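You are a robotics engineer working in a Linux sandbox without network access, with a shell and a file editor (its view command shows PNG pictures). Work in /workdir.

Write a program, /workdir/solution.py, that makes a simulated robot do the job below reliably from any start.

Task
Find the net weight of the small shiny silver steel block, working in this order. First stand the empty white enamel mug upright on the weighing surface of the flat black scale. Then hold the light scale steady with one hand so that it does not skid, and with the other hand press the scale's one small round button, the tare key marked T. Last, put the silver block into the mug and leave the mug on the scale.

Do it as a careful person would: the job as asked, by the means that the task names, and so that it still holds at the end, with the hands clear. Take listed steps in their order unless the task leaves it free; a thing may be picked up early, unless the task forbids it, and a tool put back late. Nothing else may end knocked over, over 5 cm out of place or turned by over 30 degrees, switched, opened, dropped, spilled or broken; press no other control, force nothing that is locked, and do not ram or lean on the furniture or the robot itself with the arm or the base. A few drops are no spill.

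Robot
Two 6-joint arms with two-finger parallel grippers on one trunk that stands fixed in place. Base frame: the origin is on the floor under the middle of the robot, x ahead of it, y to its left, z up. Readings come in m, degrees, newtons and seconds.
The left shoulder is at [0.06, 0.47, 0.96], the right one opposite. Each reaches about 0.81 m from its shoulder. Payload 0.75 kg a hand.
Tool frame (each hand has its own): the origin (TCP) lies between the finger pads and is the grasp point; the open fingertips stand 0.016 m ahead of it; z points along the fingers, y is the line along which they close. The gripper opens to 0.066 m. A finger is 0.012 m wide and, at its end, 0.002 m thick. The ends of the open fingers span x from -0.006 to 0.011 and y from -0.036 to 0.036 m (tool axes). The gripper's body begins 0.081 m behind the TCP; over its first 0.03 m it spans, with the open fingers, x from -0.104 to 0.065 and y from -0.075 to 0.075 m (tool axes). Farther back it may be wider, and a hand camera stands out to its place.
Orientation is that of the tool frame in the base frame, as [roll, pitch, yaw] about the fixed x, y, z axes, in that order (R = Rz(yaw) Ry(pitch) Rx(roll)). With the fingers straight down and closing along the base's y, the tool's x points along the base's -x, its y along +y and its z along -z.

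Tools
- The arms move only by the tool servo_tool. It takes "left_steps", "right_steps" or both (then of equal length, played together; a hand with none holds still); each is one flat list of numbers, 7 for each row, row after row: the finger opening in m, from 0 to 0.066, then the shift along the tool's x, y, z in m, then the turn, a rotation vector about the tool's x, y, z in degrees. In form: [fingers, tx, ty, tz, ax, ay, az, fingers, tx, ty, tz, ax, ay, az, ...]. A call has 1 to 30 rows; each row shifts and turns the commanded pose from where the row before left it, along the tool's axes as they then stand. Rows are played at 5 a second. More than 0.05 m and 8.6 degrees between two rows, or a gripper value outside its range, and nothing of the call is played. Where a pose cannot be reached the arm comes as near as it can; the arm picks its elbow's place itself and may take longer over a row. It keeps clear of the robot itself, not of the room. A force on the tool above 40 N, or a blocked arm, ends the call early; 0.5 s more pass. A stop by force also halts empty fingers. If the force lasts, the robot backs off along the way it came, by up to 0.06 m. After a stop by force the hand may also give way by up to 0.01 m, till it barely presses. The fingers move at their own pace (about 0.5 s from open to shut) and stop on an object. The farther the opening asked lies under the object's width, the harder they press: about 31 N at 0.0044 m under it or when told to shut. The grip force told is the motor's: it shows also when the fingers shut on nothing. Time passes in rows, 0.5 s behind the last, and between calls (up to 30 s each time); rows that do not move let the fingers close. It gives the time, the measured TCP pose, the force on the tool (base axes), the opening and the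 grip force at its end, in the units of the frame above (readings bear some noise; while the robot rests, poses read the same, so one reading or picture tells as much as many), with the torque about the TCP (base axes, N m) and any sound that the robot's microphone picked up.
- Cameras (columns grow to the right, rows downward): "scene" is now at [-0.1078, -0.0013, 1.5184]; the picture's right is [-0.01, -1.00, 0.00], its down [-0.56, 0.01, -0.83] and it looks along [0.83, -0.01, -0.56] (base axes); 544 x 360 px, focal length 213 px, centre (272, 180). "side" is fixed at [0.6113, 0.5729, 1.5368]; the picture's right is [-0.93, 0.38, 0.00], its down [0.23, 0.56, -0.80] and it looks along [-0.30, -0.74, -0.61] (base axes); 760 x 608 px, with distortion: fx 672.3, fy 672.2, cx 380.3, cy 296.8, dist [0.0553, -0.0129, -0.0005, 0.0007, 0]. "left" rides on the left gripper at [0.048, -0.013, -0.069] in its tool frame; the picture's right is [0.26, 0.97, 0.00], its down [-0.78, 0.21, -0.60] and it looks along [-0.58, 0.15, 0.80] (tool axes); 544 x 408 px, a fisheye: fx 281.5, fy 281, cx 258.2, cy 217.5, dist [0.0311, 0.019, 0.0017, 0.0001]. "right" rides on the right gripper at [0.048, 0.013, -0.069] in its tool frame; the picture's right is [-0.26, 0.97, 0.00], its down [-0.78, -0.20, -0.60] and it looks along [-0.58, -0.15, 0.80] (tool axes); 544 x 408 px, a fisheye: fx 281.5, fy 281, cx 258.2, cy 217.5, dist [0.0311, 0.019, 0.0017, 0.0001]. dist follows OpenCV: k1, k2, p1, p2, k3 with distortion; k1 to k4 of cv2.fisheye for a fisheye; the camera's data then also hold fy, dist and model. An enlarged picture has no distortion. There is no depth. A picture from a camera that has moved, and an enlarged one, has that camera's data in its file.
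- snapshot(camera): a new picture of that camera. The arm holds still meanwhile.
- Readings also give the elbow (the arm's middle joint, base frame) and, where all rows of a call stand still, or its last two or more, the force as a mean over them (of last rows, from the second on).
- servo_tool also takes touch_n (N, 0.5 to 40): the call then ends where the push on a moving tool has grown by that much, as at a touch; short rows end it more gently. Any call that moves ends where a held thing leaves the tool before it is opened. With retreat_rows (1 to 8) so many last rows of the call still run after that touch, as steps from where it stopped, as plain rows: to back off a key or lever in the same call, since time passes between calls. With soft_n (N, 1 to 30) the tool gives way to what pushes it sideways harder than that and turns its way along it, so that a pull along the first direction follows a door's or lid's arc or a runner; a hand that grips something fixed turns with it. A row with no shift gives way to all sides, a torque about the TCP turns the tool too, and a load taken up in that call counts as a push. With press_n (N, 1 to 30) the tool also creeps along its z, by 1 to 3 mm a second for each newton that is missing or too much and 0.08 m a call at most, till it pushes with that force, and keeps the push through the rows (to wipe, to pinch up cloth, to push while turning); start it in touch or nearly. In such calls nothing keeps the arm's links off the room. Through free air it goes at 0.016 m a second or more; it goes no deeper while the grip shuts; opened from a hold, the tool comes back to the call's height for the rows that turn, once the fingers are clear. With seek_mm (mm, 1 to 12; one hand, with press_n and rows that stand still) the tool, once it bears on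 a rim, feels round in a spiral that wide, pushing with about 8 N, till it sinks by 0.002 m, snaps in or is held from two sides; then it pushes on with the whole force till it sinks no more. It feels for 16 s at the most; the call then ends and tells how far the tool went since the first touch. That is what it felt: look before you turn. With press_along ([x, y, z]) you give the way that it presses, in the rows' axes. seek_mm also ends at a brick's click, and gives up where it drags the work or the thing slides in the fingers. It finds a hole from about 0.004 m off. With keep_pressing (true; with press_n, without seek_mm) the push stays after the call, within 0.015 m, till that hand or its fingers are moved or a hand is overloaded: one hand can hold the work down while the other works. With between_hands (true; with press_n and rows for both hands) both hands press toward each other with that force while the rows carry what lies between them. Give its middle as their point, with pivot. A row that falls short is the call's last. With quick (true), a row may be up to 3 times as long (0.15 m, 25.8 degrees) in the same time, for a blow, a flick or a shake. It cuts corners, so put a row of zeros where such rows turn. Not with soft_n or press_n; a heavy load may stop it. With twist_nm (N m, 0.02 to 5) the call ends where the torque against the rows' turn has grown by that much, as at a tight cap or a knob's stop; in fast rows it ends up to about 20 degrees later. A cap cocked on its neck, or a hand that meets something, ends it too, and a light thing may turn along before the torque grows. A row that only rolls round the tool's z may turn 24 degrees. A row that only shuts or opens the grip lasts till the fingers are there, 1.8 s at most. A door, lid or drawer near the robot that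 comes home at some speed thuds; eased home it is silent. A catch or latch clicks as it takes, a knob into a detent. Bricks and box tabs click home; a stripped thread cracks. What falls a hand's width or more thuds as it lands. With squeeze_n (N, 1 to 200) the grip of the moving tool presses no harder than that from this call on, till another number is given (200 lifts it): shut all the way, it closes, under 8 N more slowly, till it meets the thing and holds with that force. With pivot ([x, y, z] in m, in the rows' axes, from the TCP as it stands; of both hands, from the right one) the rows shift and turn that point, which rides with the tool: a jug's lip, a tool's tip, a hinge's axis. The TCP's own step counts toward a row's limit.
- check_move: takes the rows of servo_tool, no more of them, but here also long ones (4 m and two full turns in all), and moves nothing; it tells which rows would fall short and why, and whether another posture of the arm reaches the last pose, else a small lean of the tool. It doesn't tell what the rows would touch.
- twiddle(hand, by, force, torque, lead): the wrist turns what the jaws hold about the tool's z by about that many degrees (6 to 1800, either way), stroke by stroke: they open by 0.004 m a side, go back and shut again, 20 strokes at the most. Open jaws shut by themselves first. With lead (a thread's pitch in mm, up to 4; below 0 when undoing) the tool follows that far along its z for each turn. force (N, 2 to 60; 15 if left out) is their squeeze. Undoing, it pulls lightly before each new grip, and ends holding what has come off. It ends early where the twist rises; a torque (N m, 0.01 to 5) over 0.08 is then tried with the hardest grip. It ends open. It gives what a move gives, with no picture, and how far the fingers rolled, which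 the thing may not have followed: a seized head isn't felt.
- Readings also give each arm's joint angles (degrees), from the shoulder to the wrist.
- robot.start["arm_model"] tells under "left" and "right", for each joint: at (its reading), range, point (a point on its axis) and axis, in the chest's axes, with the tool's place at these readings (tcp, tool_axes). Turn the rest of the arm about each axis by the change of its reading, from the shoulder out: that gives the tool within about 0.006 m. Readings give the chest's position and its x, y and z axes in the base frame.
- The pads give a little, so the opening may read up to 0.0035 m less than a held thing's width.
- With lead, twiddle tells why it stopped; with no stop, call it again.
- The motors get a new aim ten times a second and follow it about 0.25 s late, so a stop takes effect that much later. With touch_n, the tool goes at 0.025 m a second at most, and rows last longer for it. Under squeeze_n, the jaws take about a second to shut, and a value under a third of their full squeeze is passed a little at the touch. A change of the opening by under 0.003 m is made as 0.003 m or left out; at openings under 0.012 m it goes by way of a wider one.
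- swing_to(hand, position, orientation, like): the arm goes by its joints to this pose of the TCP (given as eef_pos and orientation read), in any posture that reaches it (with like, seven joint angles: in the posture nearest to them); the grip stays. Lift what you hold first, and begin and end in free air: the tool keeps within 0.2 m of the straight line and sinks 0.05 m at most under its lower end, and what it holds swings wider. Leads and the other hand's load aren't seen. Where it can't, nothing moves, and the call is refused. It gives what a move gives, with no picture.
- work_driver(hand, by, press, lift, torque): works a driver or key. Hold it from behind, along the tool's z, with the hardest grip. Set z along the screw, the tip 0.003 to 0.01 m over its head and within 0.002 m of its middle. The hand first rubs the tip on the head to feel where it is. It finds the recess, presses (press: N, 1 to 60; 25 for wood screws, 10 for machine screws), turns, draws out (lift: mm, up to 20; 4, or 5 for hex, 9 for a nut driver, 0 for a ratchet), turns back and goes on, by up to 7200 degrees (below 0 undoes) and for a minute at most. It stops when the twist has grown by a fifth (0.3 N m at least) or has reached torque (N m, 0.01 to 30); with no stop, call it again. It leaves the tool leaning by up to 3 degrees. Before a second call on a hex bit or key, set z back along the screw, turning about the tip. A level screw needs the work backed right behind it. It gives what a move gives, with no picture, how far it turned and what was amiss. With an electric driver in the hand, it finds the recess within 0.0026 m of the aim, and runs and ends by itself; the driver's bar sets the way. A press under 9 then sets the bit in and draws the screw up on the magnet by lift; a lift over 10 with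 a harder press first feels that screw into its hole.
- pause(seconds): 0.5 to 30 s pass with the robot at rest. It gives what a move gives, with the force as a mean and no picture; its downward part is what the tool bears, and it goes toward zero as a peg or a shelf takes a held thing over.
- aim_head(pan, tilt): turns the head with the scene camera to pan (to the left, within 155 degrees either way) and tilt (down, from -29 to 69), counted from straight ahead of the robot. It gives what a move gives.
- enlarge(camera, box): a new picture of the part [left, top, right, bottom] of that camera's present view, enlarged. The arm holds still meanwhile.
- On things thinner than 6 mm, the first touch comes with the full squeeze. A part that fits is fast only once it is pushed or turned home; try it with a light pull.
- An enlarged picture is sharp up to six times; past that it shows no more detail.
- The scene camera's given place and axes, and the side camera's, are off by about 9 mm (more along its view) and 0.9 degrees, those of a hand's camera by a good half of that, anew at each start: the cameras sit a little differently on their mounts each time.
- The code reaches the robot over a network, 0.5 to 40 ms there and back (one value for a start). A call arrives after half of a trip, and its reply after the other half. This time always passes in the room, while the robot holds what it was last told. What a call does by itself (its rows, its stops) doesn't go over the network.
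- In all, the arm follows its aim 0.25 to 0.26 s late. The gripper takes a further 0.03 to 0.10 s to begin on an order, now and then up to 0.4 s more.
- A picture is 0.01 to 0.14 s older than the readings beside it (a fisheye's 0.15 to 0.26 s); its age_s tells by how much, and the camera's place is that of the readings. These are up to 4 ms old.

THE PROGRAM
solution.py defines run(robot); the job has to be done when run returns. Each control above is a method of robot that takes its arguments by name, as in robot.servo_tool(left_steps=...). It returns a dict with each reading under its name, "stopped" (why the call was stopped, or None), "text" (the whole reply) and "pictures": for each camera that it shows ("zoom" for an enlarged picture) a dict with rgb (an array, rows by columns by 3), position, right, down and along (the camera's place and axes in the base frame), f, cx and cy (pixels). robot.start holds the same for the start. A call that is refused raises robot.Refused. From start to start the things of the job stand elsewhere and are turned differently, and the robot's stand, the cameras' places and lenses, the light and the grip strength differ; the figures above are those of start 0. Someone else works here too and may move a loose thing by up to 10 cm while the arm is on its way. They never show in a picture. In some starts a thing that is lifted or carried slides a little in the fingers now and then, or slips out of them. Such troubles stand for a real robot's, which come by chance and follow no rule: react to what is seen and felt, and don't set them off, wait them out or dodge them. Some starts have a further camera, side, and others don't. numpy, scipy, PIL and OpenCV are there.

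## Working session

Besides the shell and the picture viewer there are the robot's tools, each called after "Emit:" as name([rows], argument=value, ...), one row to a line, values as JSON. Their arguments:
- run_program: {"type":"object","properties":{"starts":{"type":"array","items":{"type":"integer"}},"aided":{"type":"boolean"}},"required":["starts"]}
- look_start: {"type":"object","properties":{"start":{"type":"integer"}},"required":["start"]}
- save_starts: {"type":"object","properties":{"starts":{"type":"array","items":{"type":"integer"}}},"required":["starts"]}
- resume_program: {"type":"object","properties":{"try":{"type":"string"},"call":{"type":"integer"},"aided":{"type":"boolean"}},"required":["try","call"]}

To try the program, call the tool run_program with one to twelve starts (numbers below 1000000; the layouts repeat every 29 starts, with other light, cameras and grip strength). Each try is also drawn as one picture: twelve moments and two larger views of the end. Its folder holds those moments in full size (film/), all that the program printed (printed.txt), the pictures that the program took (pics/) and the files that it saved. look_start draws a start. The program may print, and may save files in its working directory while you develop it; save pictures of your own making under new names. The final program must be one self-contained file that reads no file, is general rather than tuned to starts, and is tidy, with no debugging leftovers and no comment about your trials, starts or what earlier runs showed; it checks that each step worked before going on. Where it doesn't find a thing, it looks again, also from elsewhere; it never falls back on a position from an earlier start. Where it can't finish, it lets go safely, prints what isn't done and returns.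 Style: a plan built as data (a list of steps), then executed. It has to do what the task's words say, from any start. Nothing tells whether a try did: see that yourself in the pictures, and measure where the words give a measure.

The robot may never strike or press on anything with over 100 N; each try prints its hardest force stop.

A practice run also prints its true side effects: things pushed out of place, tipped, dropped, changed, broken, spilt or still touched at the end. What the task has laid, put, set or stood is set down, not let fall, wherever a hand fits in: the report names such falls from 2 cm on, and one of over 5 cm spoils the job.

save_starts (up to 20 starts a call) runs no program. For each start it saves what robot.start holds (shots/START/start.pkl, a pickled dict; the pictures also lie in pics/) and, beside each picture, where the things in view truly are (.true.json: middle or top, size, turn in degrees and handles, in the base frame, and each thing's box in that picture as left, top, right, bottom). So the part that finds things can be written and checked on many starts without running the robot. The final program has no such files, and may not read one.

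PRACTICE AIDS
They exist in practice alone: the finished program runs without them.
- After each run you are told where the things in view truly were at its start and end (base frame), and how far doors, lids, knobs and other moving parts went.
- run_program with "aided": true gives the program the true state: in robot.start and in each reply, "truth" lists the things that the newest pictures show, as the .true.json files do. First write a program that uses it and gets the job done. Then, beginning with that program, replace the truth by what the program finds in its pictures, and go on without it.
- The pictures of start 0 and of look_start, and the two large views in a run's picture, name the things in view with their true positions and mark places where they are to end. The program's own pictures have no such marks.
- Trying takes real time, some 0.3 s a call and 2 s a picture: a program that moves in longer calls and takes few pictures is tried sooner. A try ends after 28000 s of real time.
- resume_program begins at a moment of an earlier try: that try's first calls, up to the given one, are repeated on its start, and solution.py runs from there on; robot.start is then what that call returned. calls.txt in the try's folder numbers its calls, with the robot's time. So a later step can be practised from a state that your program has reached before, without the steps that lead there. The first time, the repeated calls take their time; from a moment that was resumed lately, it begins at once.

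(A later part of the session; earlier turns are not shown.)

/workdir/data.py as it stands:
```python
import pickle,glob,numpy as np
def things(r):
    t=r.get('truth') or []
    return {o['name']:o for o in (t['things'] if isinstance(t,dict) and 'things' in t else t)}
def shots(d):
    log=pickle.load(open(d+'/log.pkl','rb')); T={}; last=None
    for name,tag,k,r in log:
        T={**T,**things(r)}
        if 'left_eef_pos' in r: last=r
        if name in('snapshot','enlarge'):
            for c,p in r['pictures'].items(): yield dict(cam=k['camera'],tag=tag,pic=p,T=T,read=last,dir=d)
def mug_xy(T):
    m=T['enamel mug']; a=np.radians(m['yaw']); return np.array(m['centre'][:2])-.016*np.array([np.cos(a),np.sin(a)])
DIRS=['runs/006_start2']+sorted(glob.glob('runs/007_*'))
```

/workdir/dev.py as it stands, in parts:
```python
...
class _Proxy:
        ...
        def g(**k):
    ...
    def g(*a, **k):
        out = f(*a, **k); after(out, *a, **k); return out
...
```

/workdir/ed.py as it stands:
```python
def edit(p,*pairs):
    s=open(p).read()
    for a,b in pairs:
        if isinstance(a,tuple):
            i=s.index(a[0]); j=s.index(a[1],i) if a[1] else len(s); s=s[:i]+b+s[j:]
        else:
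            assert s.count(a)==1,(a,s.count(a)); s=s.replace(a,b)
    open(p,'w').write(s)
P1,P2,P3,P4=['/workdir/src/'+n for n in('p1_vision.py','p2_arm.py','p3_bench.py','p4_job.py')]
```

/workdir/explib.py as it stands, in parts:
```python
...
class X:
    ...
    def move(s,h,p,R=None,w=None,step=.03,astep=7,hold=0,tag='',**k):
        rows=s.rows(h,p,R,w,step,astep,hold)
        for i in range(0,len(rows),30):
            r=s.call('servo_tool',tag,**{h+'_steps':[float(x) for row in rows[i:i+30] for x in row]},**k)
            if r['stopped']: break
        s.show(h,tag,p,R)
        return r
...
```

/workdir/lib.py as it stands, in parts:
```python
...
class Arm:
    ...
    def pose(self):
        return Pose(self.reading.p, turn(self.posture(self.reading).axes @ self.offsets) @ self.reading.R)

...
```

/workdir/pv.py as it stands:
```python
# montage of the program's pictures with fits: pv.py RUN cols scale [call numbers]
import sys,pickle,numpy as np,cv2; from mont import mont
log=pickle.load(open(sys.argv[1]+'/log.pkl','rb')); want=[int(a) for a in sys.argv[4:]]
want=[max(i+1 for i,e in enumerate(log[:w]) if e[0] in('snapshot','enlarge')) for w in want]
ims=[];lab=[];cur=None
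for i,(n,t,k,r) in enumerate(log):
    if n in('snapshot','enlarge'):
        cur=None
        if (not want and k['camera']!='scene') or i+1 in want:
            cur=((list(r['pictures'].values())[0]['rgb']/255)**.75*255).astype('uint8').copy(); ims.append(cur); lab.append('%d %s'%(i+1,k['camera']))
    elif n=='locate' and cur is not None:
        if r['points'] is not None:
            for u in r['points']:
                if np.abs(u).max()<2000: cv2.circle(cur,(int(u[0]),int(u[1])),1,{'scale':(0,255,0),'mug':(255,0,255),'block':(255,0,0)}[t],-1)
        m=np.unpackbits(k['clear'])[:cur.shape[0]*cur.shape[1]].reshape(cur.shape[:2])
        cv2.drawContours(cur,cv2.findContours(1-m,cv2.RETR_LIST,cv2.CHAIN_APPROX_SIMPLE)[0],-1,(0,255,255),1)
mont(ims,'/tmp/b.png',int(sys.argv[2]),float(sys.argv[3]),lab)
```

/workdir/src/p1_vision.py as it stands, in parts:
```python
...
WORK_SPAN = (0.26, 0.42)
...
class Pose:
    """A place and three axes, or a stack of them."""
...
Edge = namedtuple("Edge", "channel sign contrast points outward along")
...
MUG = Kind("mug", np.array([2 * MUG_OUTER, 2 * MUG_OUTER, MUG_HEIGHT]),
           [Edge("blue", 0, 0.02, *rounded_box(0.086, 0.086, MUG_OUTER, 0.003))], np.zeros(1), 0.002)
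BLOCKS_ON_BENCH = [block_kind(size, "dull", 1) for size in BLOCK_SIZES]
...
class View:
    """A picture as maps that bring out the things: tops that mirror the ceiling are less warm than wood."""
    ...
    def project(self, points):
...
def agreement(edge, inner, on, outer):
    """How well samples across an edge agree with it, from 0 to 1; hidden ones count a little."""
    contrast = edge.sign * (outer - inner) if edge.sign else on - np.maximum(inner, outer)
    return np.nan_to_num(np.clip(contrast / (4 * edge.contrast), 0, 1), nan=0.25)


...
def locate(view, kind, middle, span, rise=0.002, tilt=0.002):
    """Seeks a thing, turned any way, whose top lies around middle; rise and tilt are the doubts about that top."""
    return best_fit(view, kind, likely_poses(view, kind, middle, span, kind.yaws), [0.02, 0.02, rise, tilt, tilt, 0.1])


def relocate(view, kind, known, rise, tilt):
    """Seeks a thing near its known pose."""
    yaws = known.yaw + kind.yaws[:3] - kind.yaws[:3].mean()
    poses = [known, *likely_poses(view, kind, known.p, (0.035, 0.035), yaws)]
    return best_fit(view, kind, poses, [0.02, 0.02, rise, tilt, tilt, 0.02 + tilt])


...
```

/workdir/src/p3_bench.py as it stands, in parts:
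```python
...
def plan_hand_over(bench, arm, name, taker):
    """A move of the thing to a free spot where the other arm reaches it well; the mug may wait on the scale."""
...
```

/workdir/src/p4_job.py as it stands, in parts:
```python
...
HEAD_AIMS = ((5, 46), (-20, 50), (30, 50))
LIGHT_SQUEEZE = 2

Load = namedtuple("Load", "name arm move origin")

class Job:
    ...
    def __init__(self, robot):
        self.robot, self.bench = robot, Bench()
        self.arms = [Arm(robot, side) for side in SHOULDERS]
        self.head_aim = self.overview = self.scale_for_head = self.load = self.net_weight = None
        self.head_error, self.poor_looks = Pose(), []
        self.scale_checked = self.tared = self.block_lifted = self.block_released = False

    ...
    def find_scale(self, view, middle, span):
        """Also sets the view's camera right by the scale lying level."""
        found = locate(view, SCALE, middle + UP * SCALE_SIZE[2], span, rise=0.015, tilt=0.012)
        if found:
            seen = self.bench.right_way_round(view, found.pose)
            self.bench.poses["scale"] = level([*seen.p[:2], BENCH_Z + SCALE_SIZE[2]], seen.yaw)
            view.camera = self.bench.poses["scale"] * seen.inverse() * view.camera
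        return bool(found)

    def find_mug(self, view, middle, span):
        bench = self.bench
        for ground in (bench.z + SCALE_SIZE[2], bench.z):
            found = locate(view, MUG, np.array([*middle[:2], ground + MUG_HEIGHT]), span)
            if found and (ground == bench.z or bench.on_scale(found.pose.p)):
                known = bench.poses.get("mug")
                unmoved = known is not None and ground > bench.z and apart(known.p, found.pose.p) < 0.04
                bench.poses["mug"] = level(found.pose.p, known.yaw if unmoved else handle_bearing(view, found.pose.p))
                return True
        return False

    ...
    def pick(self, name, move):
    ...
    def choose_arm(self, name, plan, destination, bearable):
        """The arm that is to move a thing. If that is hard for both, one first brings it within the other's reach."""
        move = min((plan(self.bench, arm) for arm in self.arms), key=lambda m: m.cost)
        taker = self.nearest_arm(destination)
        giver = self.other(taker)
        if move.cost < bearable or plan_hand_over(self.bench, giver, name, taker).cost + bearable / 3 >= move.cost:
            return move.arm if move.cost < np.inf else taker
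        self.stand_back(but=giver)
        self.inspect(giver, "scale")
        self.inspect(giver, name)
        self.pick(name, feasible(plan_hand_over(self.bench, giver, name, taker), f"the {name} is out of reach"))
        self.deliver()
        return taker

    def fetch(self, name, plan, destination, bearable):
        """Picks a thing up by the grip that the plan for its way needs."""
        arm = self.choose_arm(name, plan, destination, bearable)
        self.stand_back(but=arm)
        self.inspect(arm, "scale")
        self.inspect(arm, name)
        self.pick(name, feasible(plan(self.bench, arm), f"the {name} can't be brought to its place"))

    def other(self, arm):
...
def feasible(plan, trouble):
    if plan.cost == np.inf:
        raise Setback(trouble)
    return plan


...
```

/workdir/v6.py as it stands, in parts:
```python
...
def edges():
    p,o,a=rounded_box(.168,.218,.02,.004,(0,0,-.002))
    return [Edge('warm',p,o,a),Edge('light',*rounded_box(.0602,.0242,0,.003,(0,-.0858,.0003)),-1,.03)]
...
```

```bash
cd /workdir && python3 - <<'E'
from ed import *
edit(P1,('else on - np.maximum(inner, outer)','else on - (inner + outer) / 2'),('Edge("blue", 0, 0.02,','Edge("blue", 0, 0.016,'))
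edit(P4,('''            if found and (ground == bench.z or''','''            if found and found.count >= 35 and (ground == bench.z or'''))
E
./mk dev; cat > ms6.py <<'E'
# re-run every logged mug search with the present code; compare with the logged result and the truth
import pickle,numpy as np,lib,sys,glob; from lib import *
from multiprocessing import Pool
from data import *
cases=[]
for run in sorted(glob.glob('runs/02[1234]_*')):
    log=pickle.load(open(run+'/log.pkl','rb')); T={}; seen=set()
    for i,(n,t,k,r) in enumerate(log):
        if n!='locate': T.update(things(r))
        if n in('enlarge','snapshot'): pic=list(r['pictures'].values())[0]; cam=k['camera']; new=True
        if n=='locate' and t=='mug' and new:
            new=False; p=np.array([*mug_xy(T),T['enamel mug']['centre'][2]+.04]); key=tuple((p*100).round())
            if cam!='scene' or key not in seen: cases.append((run[5:],i+1,cam,pic,k,p,r['points']))
            if cam=='scene': seen.add(key)
def f(c):
    run,i,cam,pic,k,p,old=c; v=View(pic,Pose(*k['camera']))
    v.maps['clear']=np.unpackbits(k['clear'])[:v.maps['clear'].size].reshape(v.maps['clear'].shape).astype(np.float32)
    if cam=='scene': g=locate(v,MUG,np.array([.48,.05,p[2]]),WORK_SPAN); old=None
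    elif len(k['poses'])==4: g=relocate(v,MUG,Pose(*k['poses'][0]),k['spread'][2],k['spread'][3])
    else: return None
    d=None if old is None or not g else np.abs(v.project(g.pose(MUG.edges[0].points))-old).max()
    return run,i,cam,old is not None,g and (round(g.share,2),g.count,((g.pose.p-p)*1e3).round()),d
with Pool(2) as p: R=[r for r in p.map(f,cases,8) if r]
H=[r for r in R if r[2]=='scene']; print('head',len(H),'missed',[r[:2] for r in H if not r[4]],sorted((r[4][0],r[0],r[1]) for r in H if r[4])[:5],max(np.abs(r[4][2]).max() for r in H if r[4]))
for r in R:
    if r[2]!='scene' and (r[3]!=bool(r[4]) or (r[5] or 0)>2.5): print(*r)
E
python3 ms6.py
```

```text
1482 lib.py
head 101 missed [] [(np.float64(0.8), '023_start71', 117), (np.float64(0.91), '024_start138', 92), (np.float64(0.93), '023_start66', 189), (np.float64(0.93), '024_start129', 53), (np.float64(0.94), '023_start66', 73)] 35.0
021_start30 219 left True None None
021_start30 244 left False (np.float64(1.0), np.int64(47), array([-8., -1.,  3.])) None
023_start70 321 left False (np.float64(0.65), np.int64(24), array([-57.,  24.,  -1.])) None
023_start71 188 left True None None
023_start72 93 left True (np.float64(1.0), np.int64(58), array([-6., -3.,  4.])) 6.557114318069324
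023_start74 114 right True (np.float64(0.78), np.int64(69), array([18., 20., -5.])) 5.473383442985551
023_start75 128 right True (np.float64(0.66), np.int64(58), array([ 7.,  9., -4.])) 20.461118675419698
023_start75 174 right False (np.float64(0.91), np.int64(80), array([11.,  7., -6.])) None
024_start136 243 left True (np.float64(0.83), np.int64(20), array([-2.,  1.,  3.])) 28.378967488786657
024_start141 65 left True (np.float64(0.8), np.int64(24), array([  13., -106.,    1.])) 3.8905493545527463
```

```bash
cd /workdir && grep -h -B1 'MEASURE . mug ok' runs/02[01234]_*/notes.txt | grep 'locate mug' | awk '{split($6,a,"/"); print a[1]}' | sort -n | head -20 | tr '\n' ' '; echo; grep -h -B2 'MEASURE . block ok' runs/02[01234]_*/notes.txt | grep 'locate block' | awk '{split($6,a,"/"); print a[1]}' | sort -n | head -20 | tr '\n' ' '; echo; cat > b131.py <<'E'
import pickle,sys; from rb import *
import lib
run='runs/024_start131'
E
./nv runs/024_start131 152 166 | cut -c1-140; python3 pv.py runs/024_start131 3 1 152 158 165
```

```text
21 32 40 40 40 42 44 44 47 47 47 48 49 49 50 50 51 51 52 52 
30 35 38 40 40 41 42 42 43 44 44 44 44 44 44 44 44 44 44 44 
152 164.9 locate block 1.00 44/44 sd 2.1
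152 164.9 SURVEY scale [20.6 -6.8 0. ] -0.9 mug [20.5 -5.6 -0.2] -9.0 block [15.6 -5. 1.2] -0.8 end 8.5
154 172.6 nudge l miss [-0.2 -0.9 -5.2] sag [ 3.5 0.3 -20.8] rot [ 0.2 0.6 -0.1] F [22.7, -7.7, 8.7] w 0.0659
154 172.6 travel l[t20 r-123 s0.560] [ 516.3 216.2 1058.1] sag [ 3.5 0.3 -20.8] rot [ 0.2 0.6 -0.1]
157 173.6 locate scale 0.97 157/180 sd 0.4
157 173.6 lean l seen [-0.3 0.1 -1.3] sd [0.4 0.3 0.2] offs [-0.1 -0.9 1.1 -0.2 3.3]
158 173.6 locate mug 1.00 81/88 sd 0.2
158 173.6 MEASURE l scale ok scale [-0.9 2.1 -0.3] 0.0 mug [0.2 4.5 0.2] -9.0 block [-5.9 3.9 0.9] -0.8
160 177.2 nudge l miss [-1.5 1.8 -9.3] sag [-0.3 3.4 -7.5] rot [ 1.1 0.8 -0.1] F [-7.1, 8.0, 0.4] w 0.0659
160 177.2 travel l[t20 r-141 s0.565] [ 448.5 51.6 1005.7] sag [-0.3 3.4 -7.5] rot [ 1.1 0.8 -0.1]
163 178.2 locate scale 0.96 122/180 sd 0.4
163 178.2 lean l seen [ 0.2 -1.6 -0.2] sd [0.3 0.5 0.2] offs [-0.1 -0.8 1.2 -0.3 3.3]
164 178.2 locate block 1.00 44/44 sd 0.2
165 178.2 locate mug None
165 178.2 MEASURE l block ok scale [1.7 3.3 2.5] 0.1 mug [2.9 5.7 2.9] -9.0 block [ 1.2 4.1 -0.7] -0.0
165 178.2 plan Move inf
165 178.2 SETBACK the block can't be brought to its place
166 180.2 nudge l miss [-0.1 -0.9 -2.2] sag [ -1. -1.2 -10.6] rot [0. 0.2 0. ] F [-18.4, 14.8, -9.7] w 0.0659
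```

View /tmp/b.png

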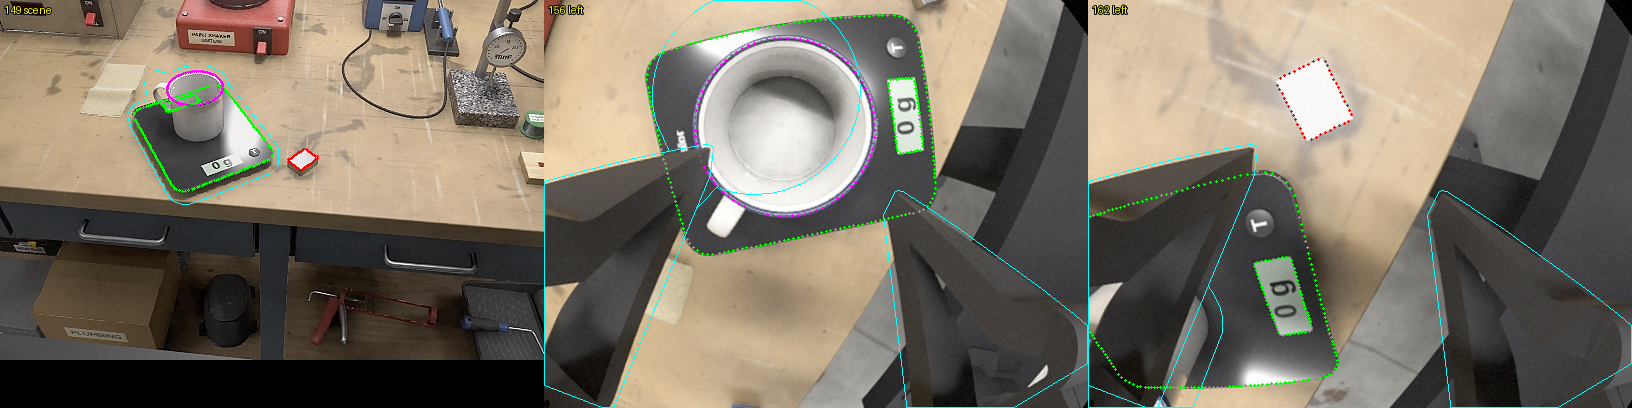

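```bash
cd /workdir && python3 - <<'E'
from ed import *
edit(P4,('found.count >= 35 and (ground','found.count >= FAIR_SIGHT and (ground'),
('LIGHT_SQUEEZE = 2\n','LIGHT_SQUEEZE = 2\nFAIR_SIGHT = 35  # so many points of the mug\'s rim rule out a chance match\n'),
('''            if found:
                bench.poses[thing] =''','''            if found and (thing == name or found.count >= FAIR_SIGHT):
                bench.poses[thing] ='''),
('self.scale_for_head = self.load = self.net_weight = None','self.scale_for_head = self.load = self.awkward = self.net_weight = None'),
('''        if move.cost < bearable or plan_hand_over(self.bench, giver, name, taker).cost + bearable / 3 >= move.cost:
''','''        cost = np.inf if name == self.awkward else move.cost
        if cost < bearable or plan_hand_over(self.bench, giver, name, taker).cost + bearable / 3 >= cost:
'''),
('''        self.pick(name, feasible(plan(self.bench, arm), f"the {name} can't be brought to its place"))
''','''        move = plan(self.bench, arm)
        self.awkward = name if move.cost == np.inf else None
        self.pick(name, feasible(move, f"the {name} can't be brought to its place"))
'''))
E
./mk dev; for d in runs/024_*; do grep -B7 -E 'grip . \(np.float64\(0.03\)' $d/notes.txt | grep 'locate scale' | cut -c10-60 | tr '\n' ';'; done; echo; python3 - <<'E'
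import pickle
for s in (125,131,138,140,141,143):
    log=pickle.load(open(f'/workdir/runs/024_start{s}/log.pkl','rb'))
    print(s,[i+1 for i,e in enumerate(log) if e[0]=='enlarge' and log[i+1][0]=='locate' and log[i+2][0]=='servo_tool' and log[i-1][0]=='servo_tool'])
E
```

```text
1486 lib.py
      locate scale 1.00 116/180 sd 0.8;      locate scale 1.00 100/180 sd 0.6;      locate scale 1.00 180/180 sd 0.7;      locate scale 1.00 123/180 sd 0.8;      locate scale 1.00 192/180 sd 0.6;      locate scale 1.00 128/180 sd 0.7;      locate scale 1.00 180/180 sd 0.5;      locate scale 1.00 113/180 sd 0.6;      locate scale 0.94 129/180 sd 1.1;      locate scale 0.98 131/180 sd 0.7;      locate scale 1.00 167/180 sd 0.9;      locate scale 1.00 118/180 sd 0.8;      locate scale 1.00 116/180 sd 0.8;      locate scale 1.00 123/180 sd 0.7;      locate scale 1.00 142/180 sd 0.9;      locate scale 1.00 131/180 sd 0.7;
125 [62, 103]Traceback (most recent call last):
  File "<stdin>", line 4, in <module>
IndexError: list index out of range
```

Emit:
run_program(starts=[150,151,152,155,157,159,160,164,165,170,171,173], aided=true)

```text
start 150: the program ran to its end; ended at 446 s after 292 calls; force stops 0; side effects: none; picture: runs/025_start150/film.png
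truly, at the start (base frame, m): enamel mug middle [0.436, 0.097, 0.94], turned 95.0 degrees; parts scale pan top [0.549, 0.311, 0.918], turned -3.0 degrees; parts scale middle [0.548, 0.293, 0.909], turned -3.0 degrees; hydraulic shop press middle [-2.18, -0.37, 0.765], turned 90.0 degrees; parts scale tare button middle [0.598, 0.204, 0.919], slid to -0.0 (shut 0.0, open 0.002); steel spacer block middle [0.311, 0.262, 0.907], turned 94.0 degrees; wire splice with sleeve middle [0.4, -0.45, 0.907], turned 100.0 degrees; tapper spindle middle [0.46, -0.71, 1.06], slid to 0.0 (shut 0.0, open 0.012); tinned lug on a board middle [0.4, -0.27, 0.911], turned -90.0 degrees; tapper crank middle [0.46, -0.769, 1.151], turned to 0.0 degrees (shut 0.0, open 4320.0); solder spool middle [0.5, -0.303, 0.914], turned -90.0 degrees; dial gauge plunger middle [0.55, -0.19, 1.054], slid to -0.0 (shut 0.0, open 0.03); finishing rag middle [0.533, 0.464, 0.902], its own corners [[0.613, 0.428, 0.901], [0.609, 0.428, 0.903], [0.46, 0.431, 0.901], [0.457, 0.434, 0.901]], 55% lying open; paint shaker switch middle [0.654, 0.21, 0.929], turned to -0.0 degrees (shut 0.0, open 50.0); marker drawer middle [0.476, -0.548, 0.765], slid to 0.0 (shut 0.0, open 0.328); dial gauge stand middle [0.563, -0.19, 0.995], turned -90.0 degrees
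truly, at the end (base frame, m): enamel mug middle [0.537, 0.304, 0.958], turned 96.0 degrees; parts scale pan top [0.546, 0.27, 0.918], turned -3.0 degrees; parts scale middle [0.545, 0.252, 0.909], turned -3.0 degrees; hydraulic shop press middle [-2.18, -0.37, 0.765], turned 90.0 degrees; parts scale tare button middle [0.596, 0.163, 0.919], slid to -0.0 (shut 0.0, open 0.002); steel spacer block middle [0.55, 0.285, 0.929], turned 154.0 degrees; wire splice with sleeve middle [0.4, -0.45, 0.907], turned 100.0 degrees; powder coated bracket middle [0.34, 0.65, 0.917], turned 100.0 degrees; tinned lug on a board middle [0.4, -0.27, 0.911], turned -90.0 degrees; tapper crank middle [0.46, -0.769, 1.151], turned to 0.0 degrees (shut 0.0, open 4320.0); finishing rag middle [0.532, 0.463, 0.902], its own corners [[0.613, 0.428, 0.901], [0.609, 0.429, 0.903], [0.452, 0.433, 0.902], [0.457, 0.431, 0.901]], 55% lying open; gummed carburetor middle [0.42, 0.75, 0.926], turned 105.0 degrees; solder spool middle [0.5, -0.303, 0.914], turned -90.0 degrees; dial gauge plunger middle [0.55, -0.19, 1.054], slid to -0.0 (shut 0.0, open 0.03)
truly, parts that move: parts scale tare button slides from 0 (shut) to 2 (open) mm: -0 at the start, -0 to 2 on the way, -0 at the end; tapper spindle slides from 0 (shut) to 12 (open) mm: 0 at the start, 0 to 0 on the way, 0 at the end; tapper crank turns from 0 (shut) to 4320 (open) degrees: 0 at the start, 0 to 0 on the way, 0 at the end; dial gauge plunger slides from 0 (shut) to 30 (open) mm: -0 at the start, -0 to -0 on the way, -0 at the end; paint shaker switch turns from 0 (shut) to 50 (open) degrees: -0 at the start, -0 to -0 on the way, -0 at the end; marker drawer slides from 0 (shut) to 328 (open) mm: 0 at the start, 0 to 0 on the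 way, 0 at the end; paint shaker cradle turns from -40 (shut) to 40 (open) degrees: -40 at the start, -40 to -40 on the way, -40 at the end; ultrasonic cleaner switch turns from 0 (shut) to 50 (open) degrees: -0 at the start, -0 to -0 on the way, -0 at the end
Trying to stand the mug on the scale: the mug is not well in the fingers
Trying to put the block into the mug: the scale is not where it was
Done; the display shows a net weight of 140 g.

start 151: the program ran to its end; ended at 281 s after 185 calls; force stops 0; side effects: none; picture: runs/025_start151/film.png
truly, at the start (base frame, m): enamel mug middle [0.42, 0.021, 0.94], turned 148.0 degrees; parts scale pan top [0.534, 0.258, 0.918], turned -2.0 degrees; parts scale middle [0.533, 0.24, 0.909], turned -2.0 degrees; hydraulic shop press middle [-2.18, -0.37, 0.765], turned 90.0 degrees; parts scale tare button middle [0.586, 0.152, 0.919], slid to -0.0 (shut 0.0, open 0.002); steel spacer block middle [0.303, 0.291, 0.907], turned 59.0 degrees; wire splice with sleeve middle [0.4, -0.45, 0.907], turned 100.0 degrees; tapper spindle middle [0.46, -0.71, 1.06], slid to 0.0 (shut 0.0, open 0.012); tinned lug on a board middle [0.4, -0.27, 0.911], turned -90.0 degrees; tapper crank middle [0.46, -0.769, 1.151], turned to 0.0 degrees (shut 0.0, open 4320.0); solder spool middle [0.5, -0.303, 0.914], turned -90.0 degrees; dial gauge plunger middle [0.55, -0.19, 1.054], slid to -0.0 (shut 0.0, open 0.03); marker drawer middle [0.476, -0.548, 0.765], slid to 0.0 (shut 0.0, open 0.328); dial gauge stand middle [0.563, -0.19, 0.995], turned -90.0 degrees; finishing rag middle [0.533, 0.464, 0.902], its own corners [[0.613, 0.428, 0.901], [0.609, 0.428, 0.903], [0.46, 0.431, 0.901], [0.457, 0.434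, 0.901]], 55% lying open; paint shaker switch middle [0.654, 0.21, 0.929], turned to -0.0 degrees (shut 0.0, open 50.0)
truly, at the end (base frame, m): enamel mug middle [0.519, 0.285, 0.958], turned 135.0 degrees; parts scale pan top [0.534, 0.258, 0.918], turned -2.0 degrees; parts scale middle [0.533, 0.24, 0.909], turned -2.0 degrees; hydraulic shop press middle [-2.18, -0.37, 0.765], turned 90.0 degrees; parts scale tare button middle [0.586, 0.152, 0.919], slid to -0.0 (shut 0.0, open 0.002); steel spacer block middle [0.533, 0.274, 0.929], turned 164.0 degrees; wire splice with sleeve middle [0.4, -0.45, 0.907], turned 100.0 degrees; powder coated bracket middle [0.34, 0.65, 0.917], turned 100.0 degrees; tapper spindle middle [0.46, -0.71, 1.06], slid to 0.0 (shut 0.0, open 0.012); tinned lug on a board middle [0.4, -0.27, 0.911], turned -90.0 degrees; tapper crank middle [0.46, -0.769, 1.151], turned to 0.0 degrees (shut 0.0, open 4320.0); finishing rag middle [0.533, 0.464, 0.902], its own corners [[0.613, 0.428, 0.901], [0.609, 0.428, 0.903], [0.46, 0.431, 0.901], [0.457, 0.434, 0.901]], 55% lying open; solder spool middle [0.5, -0.303, 0.914], turned -90.0 degrees; gummed carburetor middle [0.42, 0.75, 0.926], turned 105.0 degrees; dial gauge plunger middle [0.55, -0.19, 1.054], slid to -0.0 (shut 0.0, open 0.03)
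truly, parts that move: parts scale tare button slides from 0 (shut) to 2 (open) mm: -0 at the start, -0 to 2 on the way, -0 at the end; tapper spindle slides from 0 (shut) to 12 (open) mm: 0 at the start, 0 to 0 on the way, 0 at the end; tapper crank turns from 0 (shut) to 4320 (open) degrees: 0 at the start, 0 to 0 on the way, 0 at the end; dial gauge plunger slides from 0 (shut) to 30 (open) mm: -0 at the start, -0 to -0 on the way, -0 at the end; marker drawer slides from 0 (shut) to 328 (open) mm: 0 at the start, 0 to 0 on the way, 0 at the end; paint shaker switch turns from 0 (shut) to 50 (open) degrees: -0 at the start, -0 to -0 on the way, -0 at the end; paint shaker cradle turns from -40 (shut) to 40 (open) degrees: -40 at the start, -40 to -40 on the way, -40 at the end; tape drawer slides from 0 (shut) to 328 (open) mm: 0 at the start, 0 to 0 on the way, 0 at the end
Trying to hold the scale and press its tare key: the mug has been moved
Done; the display shows a net weight of 140 g.

start 152: the program ran to its end; ended at 257 s after 167 calls; force stops 0; side effects: none; picture: runs/025_start152/film.png
truly, at the start (base frame, m): enamel mug middle [0.434, -0.121, 0.94], turned 57.0 degrees; parts scale pan top [0.428, 0.19, 0.918], turned 76.0 degrees; parts scale middle [0.445, 0.186, 0.909], turned 76.0 degrees; parts scale tare button middle [0.542, 0.219, 0.919], slid to -0.0 (shut 0.0, open 0.002); steel spacer block middle [0.368, 0.021, 0.907], turned -51.0 degrees; wire splice with sleeve middle [0.4, -0.55, 0.907], turned 100.0 degrees; tinned lug on a board middle [0.4, -0.37, 0.911], turned -90.0 degrees; dial gauge plunger middle [0.55, -0.29, 1.054], slid to -0.0 (shut 0.0, open 0.03); solder spool middle [0.5, -0.403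, 0.914], turned -90.0 degrees; tapper spindle middle [0.46, -0.81, 1.06], slid to 0.0 (shut 0.0, open 0.012); dial gauge stand middle [0.563, -0.29, 0.995], turned -90.0 degrees; finishing rag middle [0.533, 0.364, 0.902], its own corners [[0.613, 0.328, 0.901], [0.609, 0.328, 0.903], [0.46, 0.331, 0.901], [0.457, 0.334, 0.901]], 55% lying open
truly, at the end (base frame, m): enamel mug middle [0.43, 0.196, 0.958], turned 144.0 degrees; parts scale pan top [0.428, 0.19, 0.918], turned 76.0 degrees; parts scale middle [0.445, 0.186, 0.909], turned 76.0 degrees; parts scale tare button middle [0.542, 0.219, 0.919], slid to -0.0 (shut 0.0, open 0.002); steel spacer block middle [0.435, 0.183, 0.929], turned -43.0 degrees; powder coated bracket middle [0.34, 0.55, 0.917], turned 100.0 degrees; wire splice with sleeve middle [0.4, -0.55, 0.907], turned 100.0 degrees; tinned lug on a board middle [0.4, -0.37, 0.911], turned -90.0 degrees; gummed carburetor middle [0.42, 0.65, 0.926], turned 105.0 degrees; solder spool middle [0.5, -0.403, 0.914], turned -90.0 degrees; dial gauge plunger middle [0.55, -0.29, 1.054], slid to -0.0 (shut 0.0, open 0.03); finishing rag middle [0.533, 0.364, 0.902], its own corners [[0.613, 0.328, 0.901], [0.609, 0.328, 0.903], [0.46, 0.331, 0.901], [0.457, 0.334, 0.901]], 55% lying open; tapper spindle middle [0.46, -0.81, 1.06], slid to 0.0 (shut 0.0, open 0.012); dial gauge stand middle [0.563, -0.29, 0.995], turned -90.0 degrees; tapper crank middle [0.46, -0.869, 1.151], turned to 0.0 degrees (shut 0.0, open 4320.0)
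truly, parts that move: parts scale tare button slides from 0 (shut) to 2 (open) mm: -0 at the start, -0 to 1.6 on the way, -0 at the end; dial gauge plunger slides from 0 (shut) to 30 (open) mm: -0 at the start, -0 to -0 on the way, -0 at the end; tapper spindle slides from 0 (shut) to 12 (open) mm: 0 at the start, 0 to 0 on the way, 0 at the end; paint shaker switch turns from 0 (shut) to 50 (open) degrees: -0 at the start, -0 to -0 on the way, -0 at the end; tape drawer slides from 0 (shut) to 328 (open) mm: 0 at the start, 0 to 0 on the way, 0 at the end; screwdriver drawer slides from 0 (shut) to 328 (open) mm: -0 at the start, -0 to -0 on the way, -0 at the end; paint shaker cradle turns from -40 (shut) to 40 (open) degrees: -40 at the start, -40 to -40 on the way, -40 at the end; soldering station dial turns from 0 (shut) to 200 (open) degrees: 0 at the start, 0 to 0 on the way, 0 at the end
Done; the display shows a net weight of 140 g.

start 155: the program ran to its end; ended at 313 s after 203 calls; force stops 4, the hardest at 40 N; side effects: none; picture: runs/025_start155/film.png
truly, at the start (base frame, m): enamel mug middle [0.429, -0.018, 0.94], turned -54.0 degrees; parts scale pan top [0.524, 0.265, 0.918], turned -105.0 degrees; parts scale middle [0.507, 0.27, 0.909], turned -105.0 degrees; hydraulic shop press middle [-2.18, -0.37, 0.765], turned 90.0 degrees; parts scale tare button middle [0.41, 0.239, 0.919], slid to -0.0 (shut 0.0, open 0.002); steel spacer block middle [0.327, 0.115, 0.907], turned 71.0 degrees; wire splice with sleeve middle [0.4, -0.45, 0.907], turned 100.0 degrees; tapper spindle middle [0.46, -0.71, 1.06], slid to 0.0 (shut 0.0, open 0.012); tinned lug on a board middle [0.4, -0.27, 0.911], turned -90.0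 degrees; tapper crank middle [0.46, -0.769, 1.151], turned to 0.0 degrees (shut 0.0, open 4320.0); solder spool middle [0.5, -0.303, 0.914], turned -90.0 degrees; dial gauge plunger middle [0.55, -0.19, 1.054], slid to -0.0 (shut 0.0, open 0.03); marker drawer middle [0.476, -0.548, 0.765], slid to 0.0 (shut 0.0, open 0.328); finishing rag middle [0.533, 0.464, 0.902], its own corners [[0.613, 0.428, 0.901], [0.609, 0.428, 0.903], [0.46, 0.431, 0.901], [0.457, 0.434, 0.901]], 55% lying open; dial gauge stand middle [0.563, -0.19, 0.995], turned -90.0 degrees
truly, at the end (base frame, m): enamel mug middle [0.526, 0.229, 0.958], turned -63.0 degrees; parts scale pan top [0.52, 0.243, 0.918], turned -105.0 degrees; parts scale middle [0.502, 0.247, 0.909], turned -105.0 degrees; hydraulic shop press middle [-2.18, -0.37, 0.765], turned 90.0 degrees; parts scale tare button middle [0.405, 0.216, 0.919], slid to -0.0 (shut 0.0, open 0.002); steel spacer block middle [0.512, 0.246, 0.929], turned 147.0 degrees; wire splice with sleeve middle [0.4, -0.45, 0.907], turned 100.0 degrees; powder coated bracket middle [0.34, 0.65, 0.917], turned 100.0 degrees; tinned lug on a board middle [0.4, -0.27, 0.911], turned -90.0 degrees; tapper crank middle [0.46, -0.769, 1.151], turned to 0.0 degrees (shut 0.0, open 4320.0); finishing rag middle [0.533, 0.464, 0.902], its own corners [[0.613, 0.428, 0.901], [0.609, 0.428, 0.903], [0.46, 0.431, 0.901], [0.457, 0.434, 0.901]], 55% lying open; gummed carburetor middle [0.42, 0.75, 0.926], turned 105.0 degrees; solder spool middle [0.5, -0.303, 0.914], turned -90.0 degrees; dial gauge plunger middle [0.55, -0.19, 1.054], slid to -0.0 (shut 0.0, open 0.03)
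truly, parts that move: parts scale tare button slides from 0 (shut) to 2 (open) mm: -0 at the start, -0 to 2 on the way, -0 at the end; tapper spindle slides from 0 (shut) to 12 (open) mm: 0 at the start, 0 to 0 on the way, 0 at the end; tapper crank turns from 0 (shut) to 4320 (open) degrees: 0 at the start, 0 to 0 on the way, 0 at the end; dial gauge plunger slides from 0 (shut) to 30 (open) mm: -0 at the start, -0 to -0 on the way, -0 at the end; marker drawer slides from 0 (shut) to 328 (open) mm: 0 at the start, 0 to 0 on the way, 0 at the end; paint shaker switch turns from 0 (shut) to 50 (open) degrees: -0 at the start, -0 to -0 on the way, -0 at the end; paint shaker cradle turns from -40 (shut) to 40 (open) degrees: -40 at the start, -40 to -40 on the way, -40 at the end; ultrasonic cleaner switch turns from 0 (shut) to 50 (open) degrees: -0 at the start, -0 to -0 on the way, -0 at the end
Trying to hold the scale and press its tare key: the right arm was stopped: stopped in row 7 (right hand): the force on the tool passed its limit at 40 N (the readings are from after the stop); the commanded pose is now the measured one
Trying to put the block into the mug: the block is not where it was
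Done; the display shows a net weight of 140 g.

start 157: the program ran to its end; ended at 203 s after 140 calls; force stops 0; side effects: none; picture: runs/025_start157/film.png
truly, at the start (base frame, m): enamel mug middle [0.331, -0.121, 0.94], turned 159.0 degrees; parts scale pan top [0.501, 0.093, 0.918], turned 90.0 degrees; parts scale middle [0.519, 0.093, 0.909], turned 90.0 degrees; hydraulic shop press middle [-2.18, -0.57, 0.765], turned 90.0 degrees; parts scale tare button middle [0.605, 0.148, 0.919], slid to -0.0 (shut 0.0, open 0.002); steel spacer block middle [0.363, 0.148, 0.907], turned -140.0 degrees; tinned lug on a board middle [0.4, -0.47, 0.911], turned -90.0 degrees; dial gauge plunger middle [0.55, -0.39, 1.054], slid to -0.0 (shut 0.0, open 0.03); solder spool middle [0.5, -0.503, 0.914], turned -90.0 degrees; wire splice with sleeve middle [0.4, -0.65, 0.907], turned 100.0 degrees; dial gauge stand middle [0.563, -0.39, 0.995], turned -90.0 degrees; finishing rag middle [0.533, 0.264, 0.902], its own corners [[0.613, 0.228, 0.901], [0.609, 0.228, 0.903], [0.46, 0.231, 0.901], [0.457, 0.234, 0.901]], 55% lying open; powder coated bracket middle [0.34, 0.45, 0.917], turned 100.0 degrees; tape drawer middle [0.476, 0.202, 0.765], slid to 0.0 (shut 0.0, open 0.328)
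truly, at the end (base frame, m): enamel mug middle [0.477, 0.085, 0.958], turned 164.0 degrees; parts scale pan top [0.501, 0.093, 0.918], turned 90.0 degrees; parts scale middle [0.519, 0.093, 0.909], turned 90.0 degrees; hydraulic shop press middle [-2.18, -0.57, 0.765], turned 90.0 degrees; parts scale tare button middle [0.605, 0.148, 0.919], slid to -0.0 (shut 0.0, open 0.002); steel spacer block middle [0.501, 0.069, 0.942], turned -40.0 degrees; powder coated bracket middle [0.34, 0.45, 0.917], turned 100.0 degrees; tinned lug on a board middle [0.4, -0.47, 0.911], turned -90.0 degrees; gummed carburetor middle [0.42, 0.55, 0.926], turned 105.0 degrees; dial gauge plunger middle [0.55, -0.39, 1.054], slid to -0.0 (shut 0.0, open 0.03); wire splice with sleeve middle [0.4, -0.65, 0.907], turned 100.0 degrees; solder spool middle [0.5, -0.503, 0.914], turned -90.0 degrees; dial gauge stand middle [0.563, -0.39, 0.995], turned -90.0 degrees; finishing rag middle [0.533, 0.264, 0.902], its own corners [[0.613, 0.228, 0.901], [0.609, 0.228, 0.903], [0.46, 0.231, 0.901], [0.457, 0.234, 0.901]], 55% lying open; rusty coat hook middle [0.4, 0.8, 0.919], turned 110.0 degrees
truly, parts that move: parts scale tare button slides from 0 (shut) to 2 (open) mm: -0 at the start, -0 to 2 on the way, -0 at the end; dial gauge plunger slides from 0 (shut) to 30 (open) mm: -0 at the start, -0 to -0 on the way, -0 at the end; tape drawer slides from 0 (shut) to 328 (open) mm: 0 at the start, 0 to 0 on the way, 0 at the end; paint shaker switch turns from 0 (shut) to 50 (open) degrees: -0 at the start, -0 to -0 on the way, -0 at the end; ultrasonic cleaner switch turns from 0 (shut) to 50 (open) degrees: -0 at the start, -0 to -0 on the way, -0 at the end; paint shaker cradle turns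 from -40 (shut) to 40 (open) degrees: -40 at the start, -40 to -40 on the way, -40 at the end; screwdriver drawer slides from 0 (shut) to 328 (open) mm: -0 at the start, -0 to -0 on the way, -0 at the end; soldering station dial turns from 0 (shut) to 200 (open) degrees: 0 at the start, 0 to 0 on the way, 0 at the end
Done; the display shows a net weight of 140 g.

start 159: the program ran to its end; ended at 325 s after 217 calls; force stops 0; side effects: none; picture: runs/025_start159/film.png
truly, at the start (base frame, m): enamel mug middle [0.404, -0.164, 0.94], turned -127.0 degrees; parts scale pan top [0.531, 0.086, 0.918], turned 91.0 degrees; parts scale middle [0.549, 0.086, 0.909], turned 91.0 degrees; parts scale tare button middle [0.634, 0.142, 0.919], slid to -0.0 (shut 0.0, open 0.002); steel spacer block middle [0.365, 0.119, 0.907], turned -105.0 degrees; powder coated bracket middle [0.39, 0.45, 0.917], turned 100.0 degrees; finishing rag middle [0.583, 0.264, 0.902], its own corners [[0.663, 0.229, 0.901], [0.659, 0.229, 0.903], [0.51, 0.231, 0.901], [0.507, 0.234, 0.901]], 55% lying open
truly, at the end (base frame, m): enamel mug middle [0.508, 0.07, 0.958], turned -160.0 degrees; parts scale pan top [0.531, 0.086, 0.918], turned 91.0 degrees; parts scale middle [0.549, 0.086, 0.909], turned 91.0 degrees; parts scale tare button middle [0.634, 0.142, 0.919], slid to -0.0 (shut 0.0, open 0.002); steel spacer block middle [0.53, 0.071, 0.942], turned -50.0 degrees; powder coated bracket middle [0.39, 0.45, 0.917], turned 100.0 degrees; tinned lug on a board middle [0.45, -0.47, 0.911], turned -90.0 degrees; gummed carburetor middle [0.47, 0.55, 0.926], turned 105.0 degrees; wire splice with sleeve middle [0.45, -0.65, 0.907], turned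 100.0 degrees; dial gauge plunger middle [0.6, -0.39, 1.054], slid to -0.0 (shut 0.0, open 0.03); solder spool middle [0.55, -0.502, 0.914], turned -90.0 degrees; dial gauge stand middle [0.613, -0.39, 0.995], turned -90.0 degrees
truly, parts that move: parts scale tare button slides from 0 (shut) to 2 (open) mm: -0 at the start, -0 to 1.9 on the way, -0 at the end; dial gauge plunger slides from 0 (shut) to 30 (open) mm: -0 at the start, -0 to -0 on the way, -0 at the end; paint shaker switch turns from 0 (shut) to 50 (open) degrees: -0 at the start, -0 to -0 on the way, -0 at the end; tape drawer slides from 0 (shut) to 328 (open) mm: 0 at the start, 0 to 0 on the way, 0 at the end; paint shaker cradle turns from -40 (shut) to 40 (open) degrees: -40 at the start, -40 to -40 on the way, -40 at the end; screwdriver drawer slides from 0 (shut) to 328 (open) mm: -0 at the start, -0 to -0 on the way, -0 at the end; soldering station dial turns from 0 (shut) to 200 (open) degrees: 0 at the start, 0 to 0 on the way, 0 at the end; ultrasonic cleaner switch turns from 0 (shut) to 50 (open) degrees: -0 at the start, -0 to -0 on the way, -0 at the end
Trying to put the block into the mug: the left arm was stopped: stopped in row 4 (left hand): the held thing left the tool; the commanded pose is now the measured one
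Done; the display could not be read.

start 160: the program ran to its end; ended at 204 s after 142 calls; force stops 0; side effects: none; picture: runs/025_start160/film.png
truly, at the start (base frame, m): enamel mug middle [0.51, -0.097, 0.94], turned 64.0 degrees; parts scale pan top [0.531, 0.194, 0.918], turned -56.0 degrees; parts scale middle [0.516, 0.184, 0.909], turned -56.0 degrees; hydraulic shop press middle [-2.08, -0.47, 0.765], turned 90.0 degrees; parts scale tare button middle [0.476, 0.09, 0.919], slid to -0.0 (shut 0.0, open 0.002); steel spacer block middle [0.474, 0.013, 0.907], turned 140.0 degrees; wire splice with sleeve middle [0.5, -0.55, 0.907], turned 100.0 degrees; tinned lug on a board middle [0.5, -0.37, 0.911], turned -90.0 degrees; solder spool middle [0.6, -0.403, 0.914], turned -90.0 degrees; dial gauge plunger middle [0.65, -0.29, 1.054], slid to -0.0 (shut 0.0, open 0.03); tapper spindle middle [0.56, -0.81, 1.06], slid to 0.0 (shut 0.0, open 0.012)
truly, at the end (base frame, m): enamel mug middle [0.528, 0.199, 0.958], turned 119.0 degrees; parts scale pan top [0.531, 0.194, 0.918], turned -56.0 degrees; parts scale middle [0.516, 0.184, 0.909], turned -56.0 degrees; hydraulic shop press middle [-2.08, -0.47, 0.765], turned 90.0 degrees; parts scale tare button middle [0.476, 0.09, 0.919], slid to -0.0 (shut 0.0, open 0.002); steel spacer block middle [0.546, 0.18, 0.929], turned 148.0 degrees; powder coated bracket middle [0.44, 0.55, 0.917], turned 100.0 degrees; wire splice with sleeve middle [0.5, -0.55, 0.907], turned 100.0 degrees; tinned lug on a board middle [0.5, -0.37, 0.911], turned -90.0 degrees; gummed carburetor middle [0.52, 0.65, 0.926], turned 105.0 degrees; solder spool middle [0.6, -0.403, 0.914], turned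 -90.0 degrees
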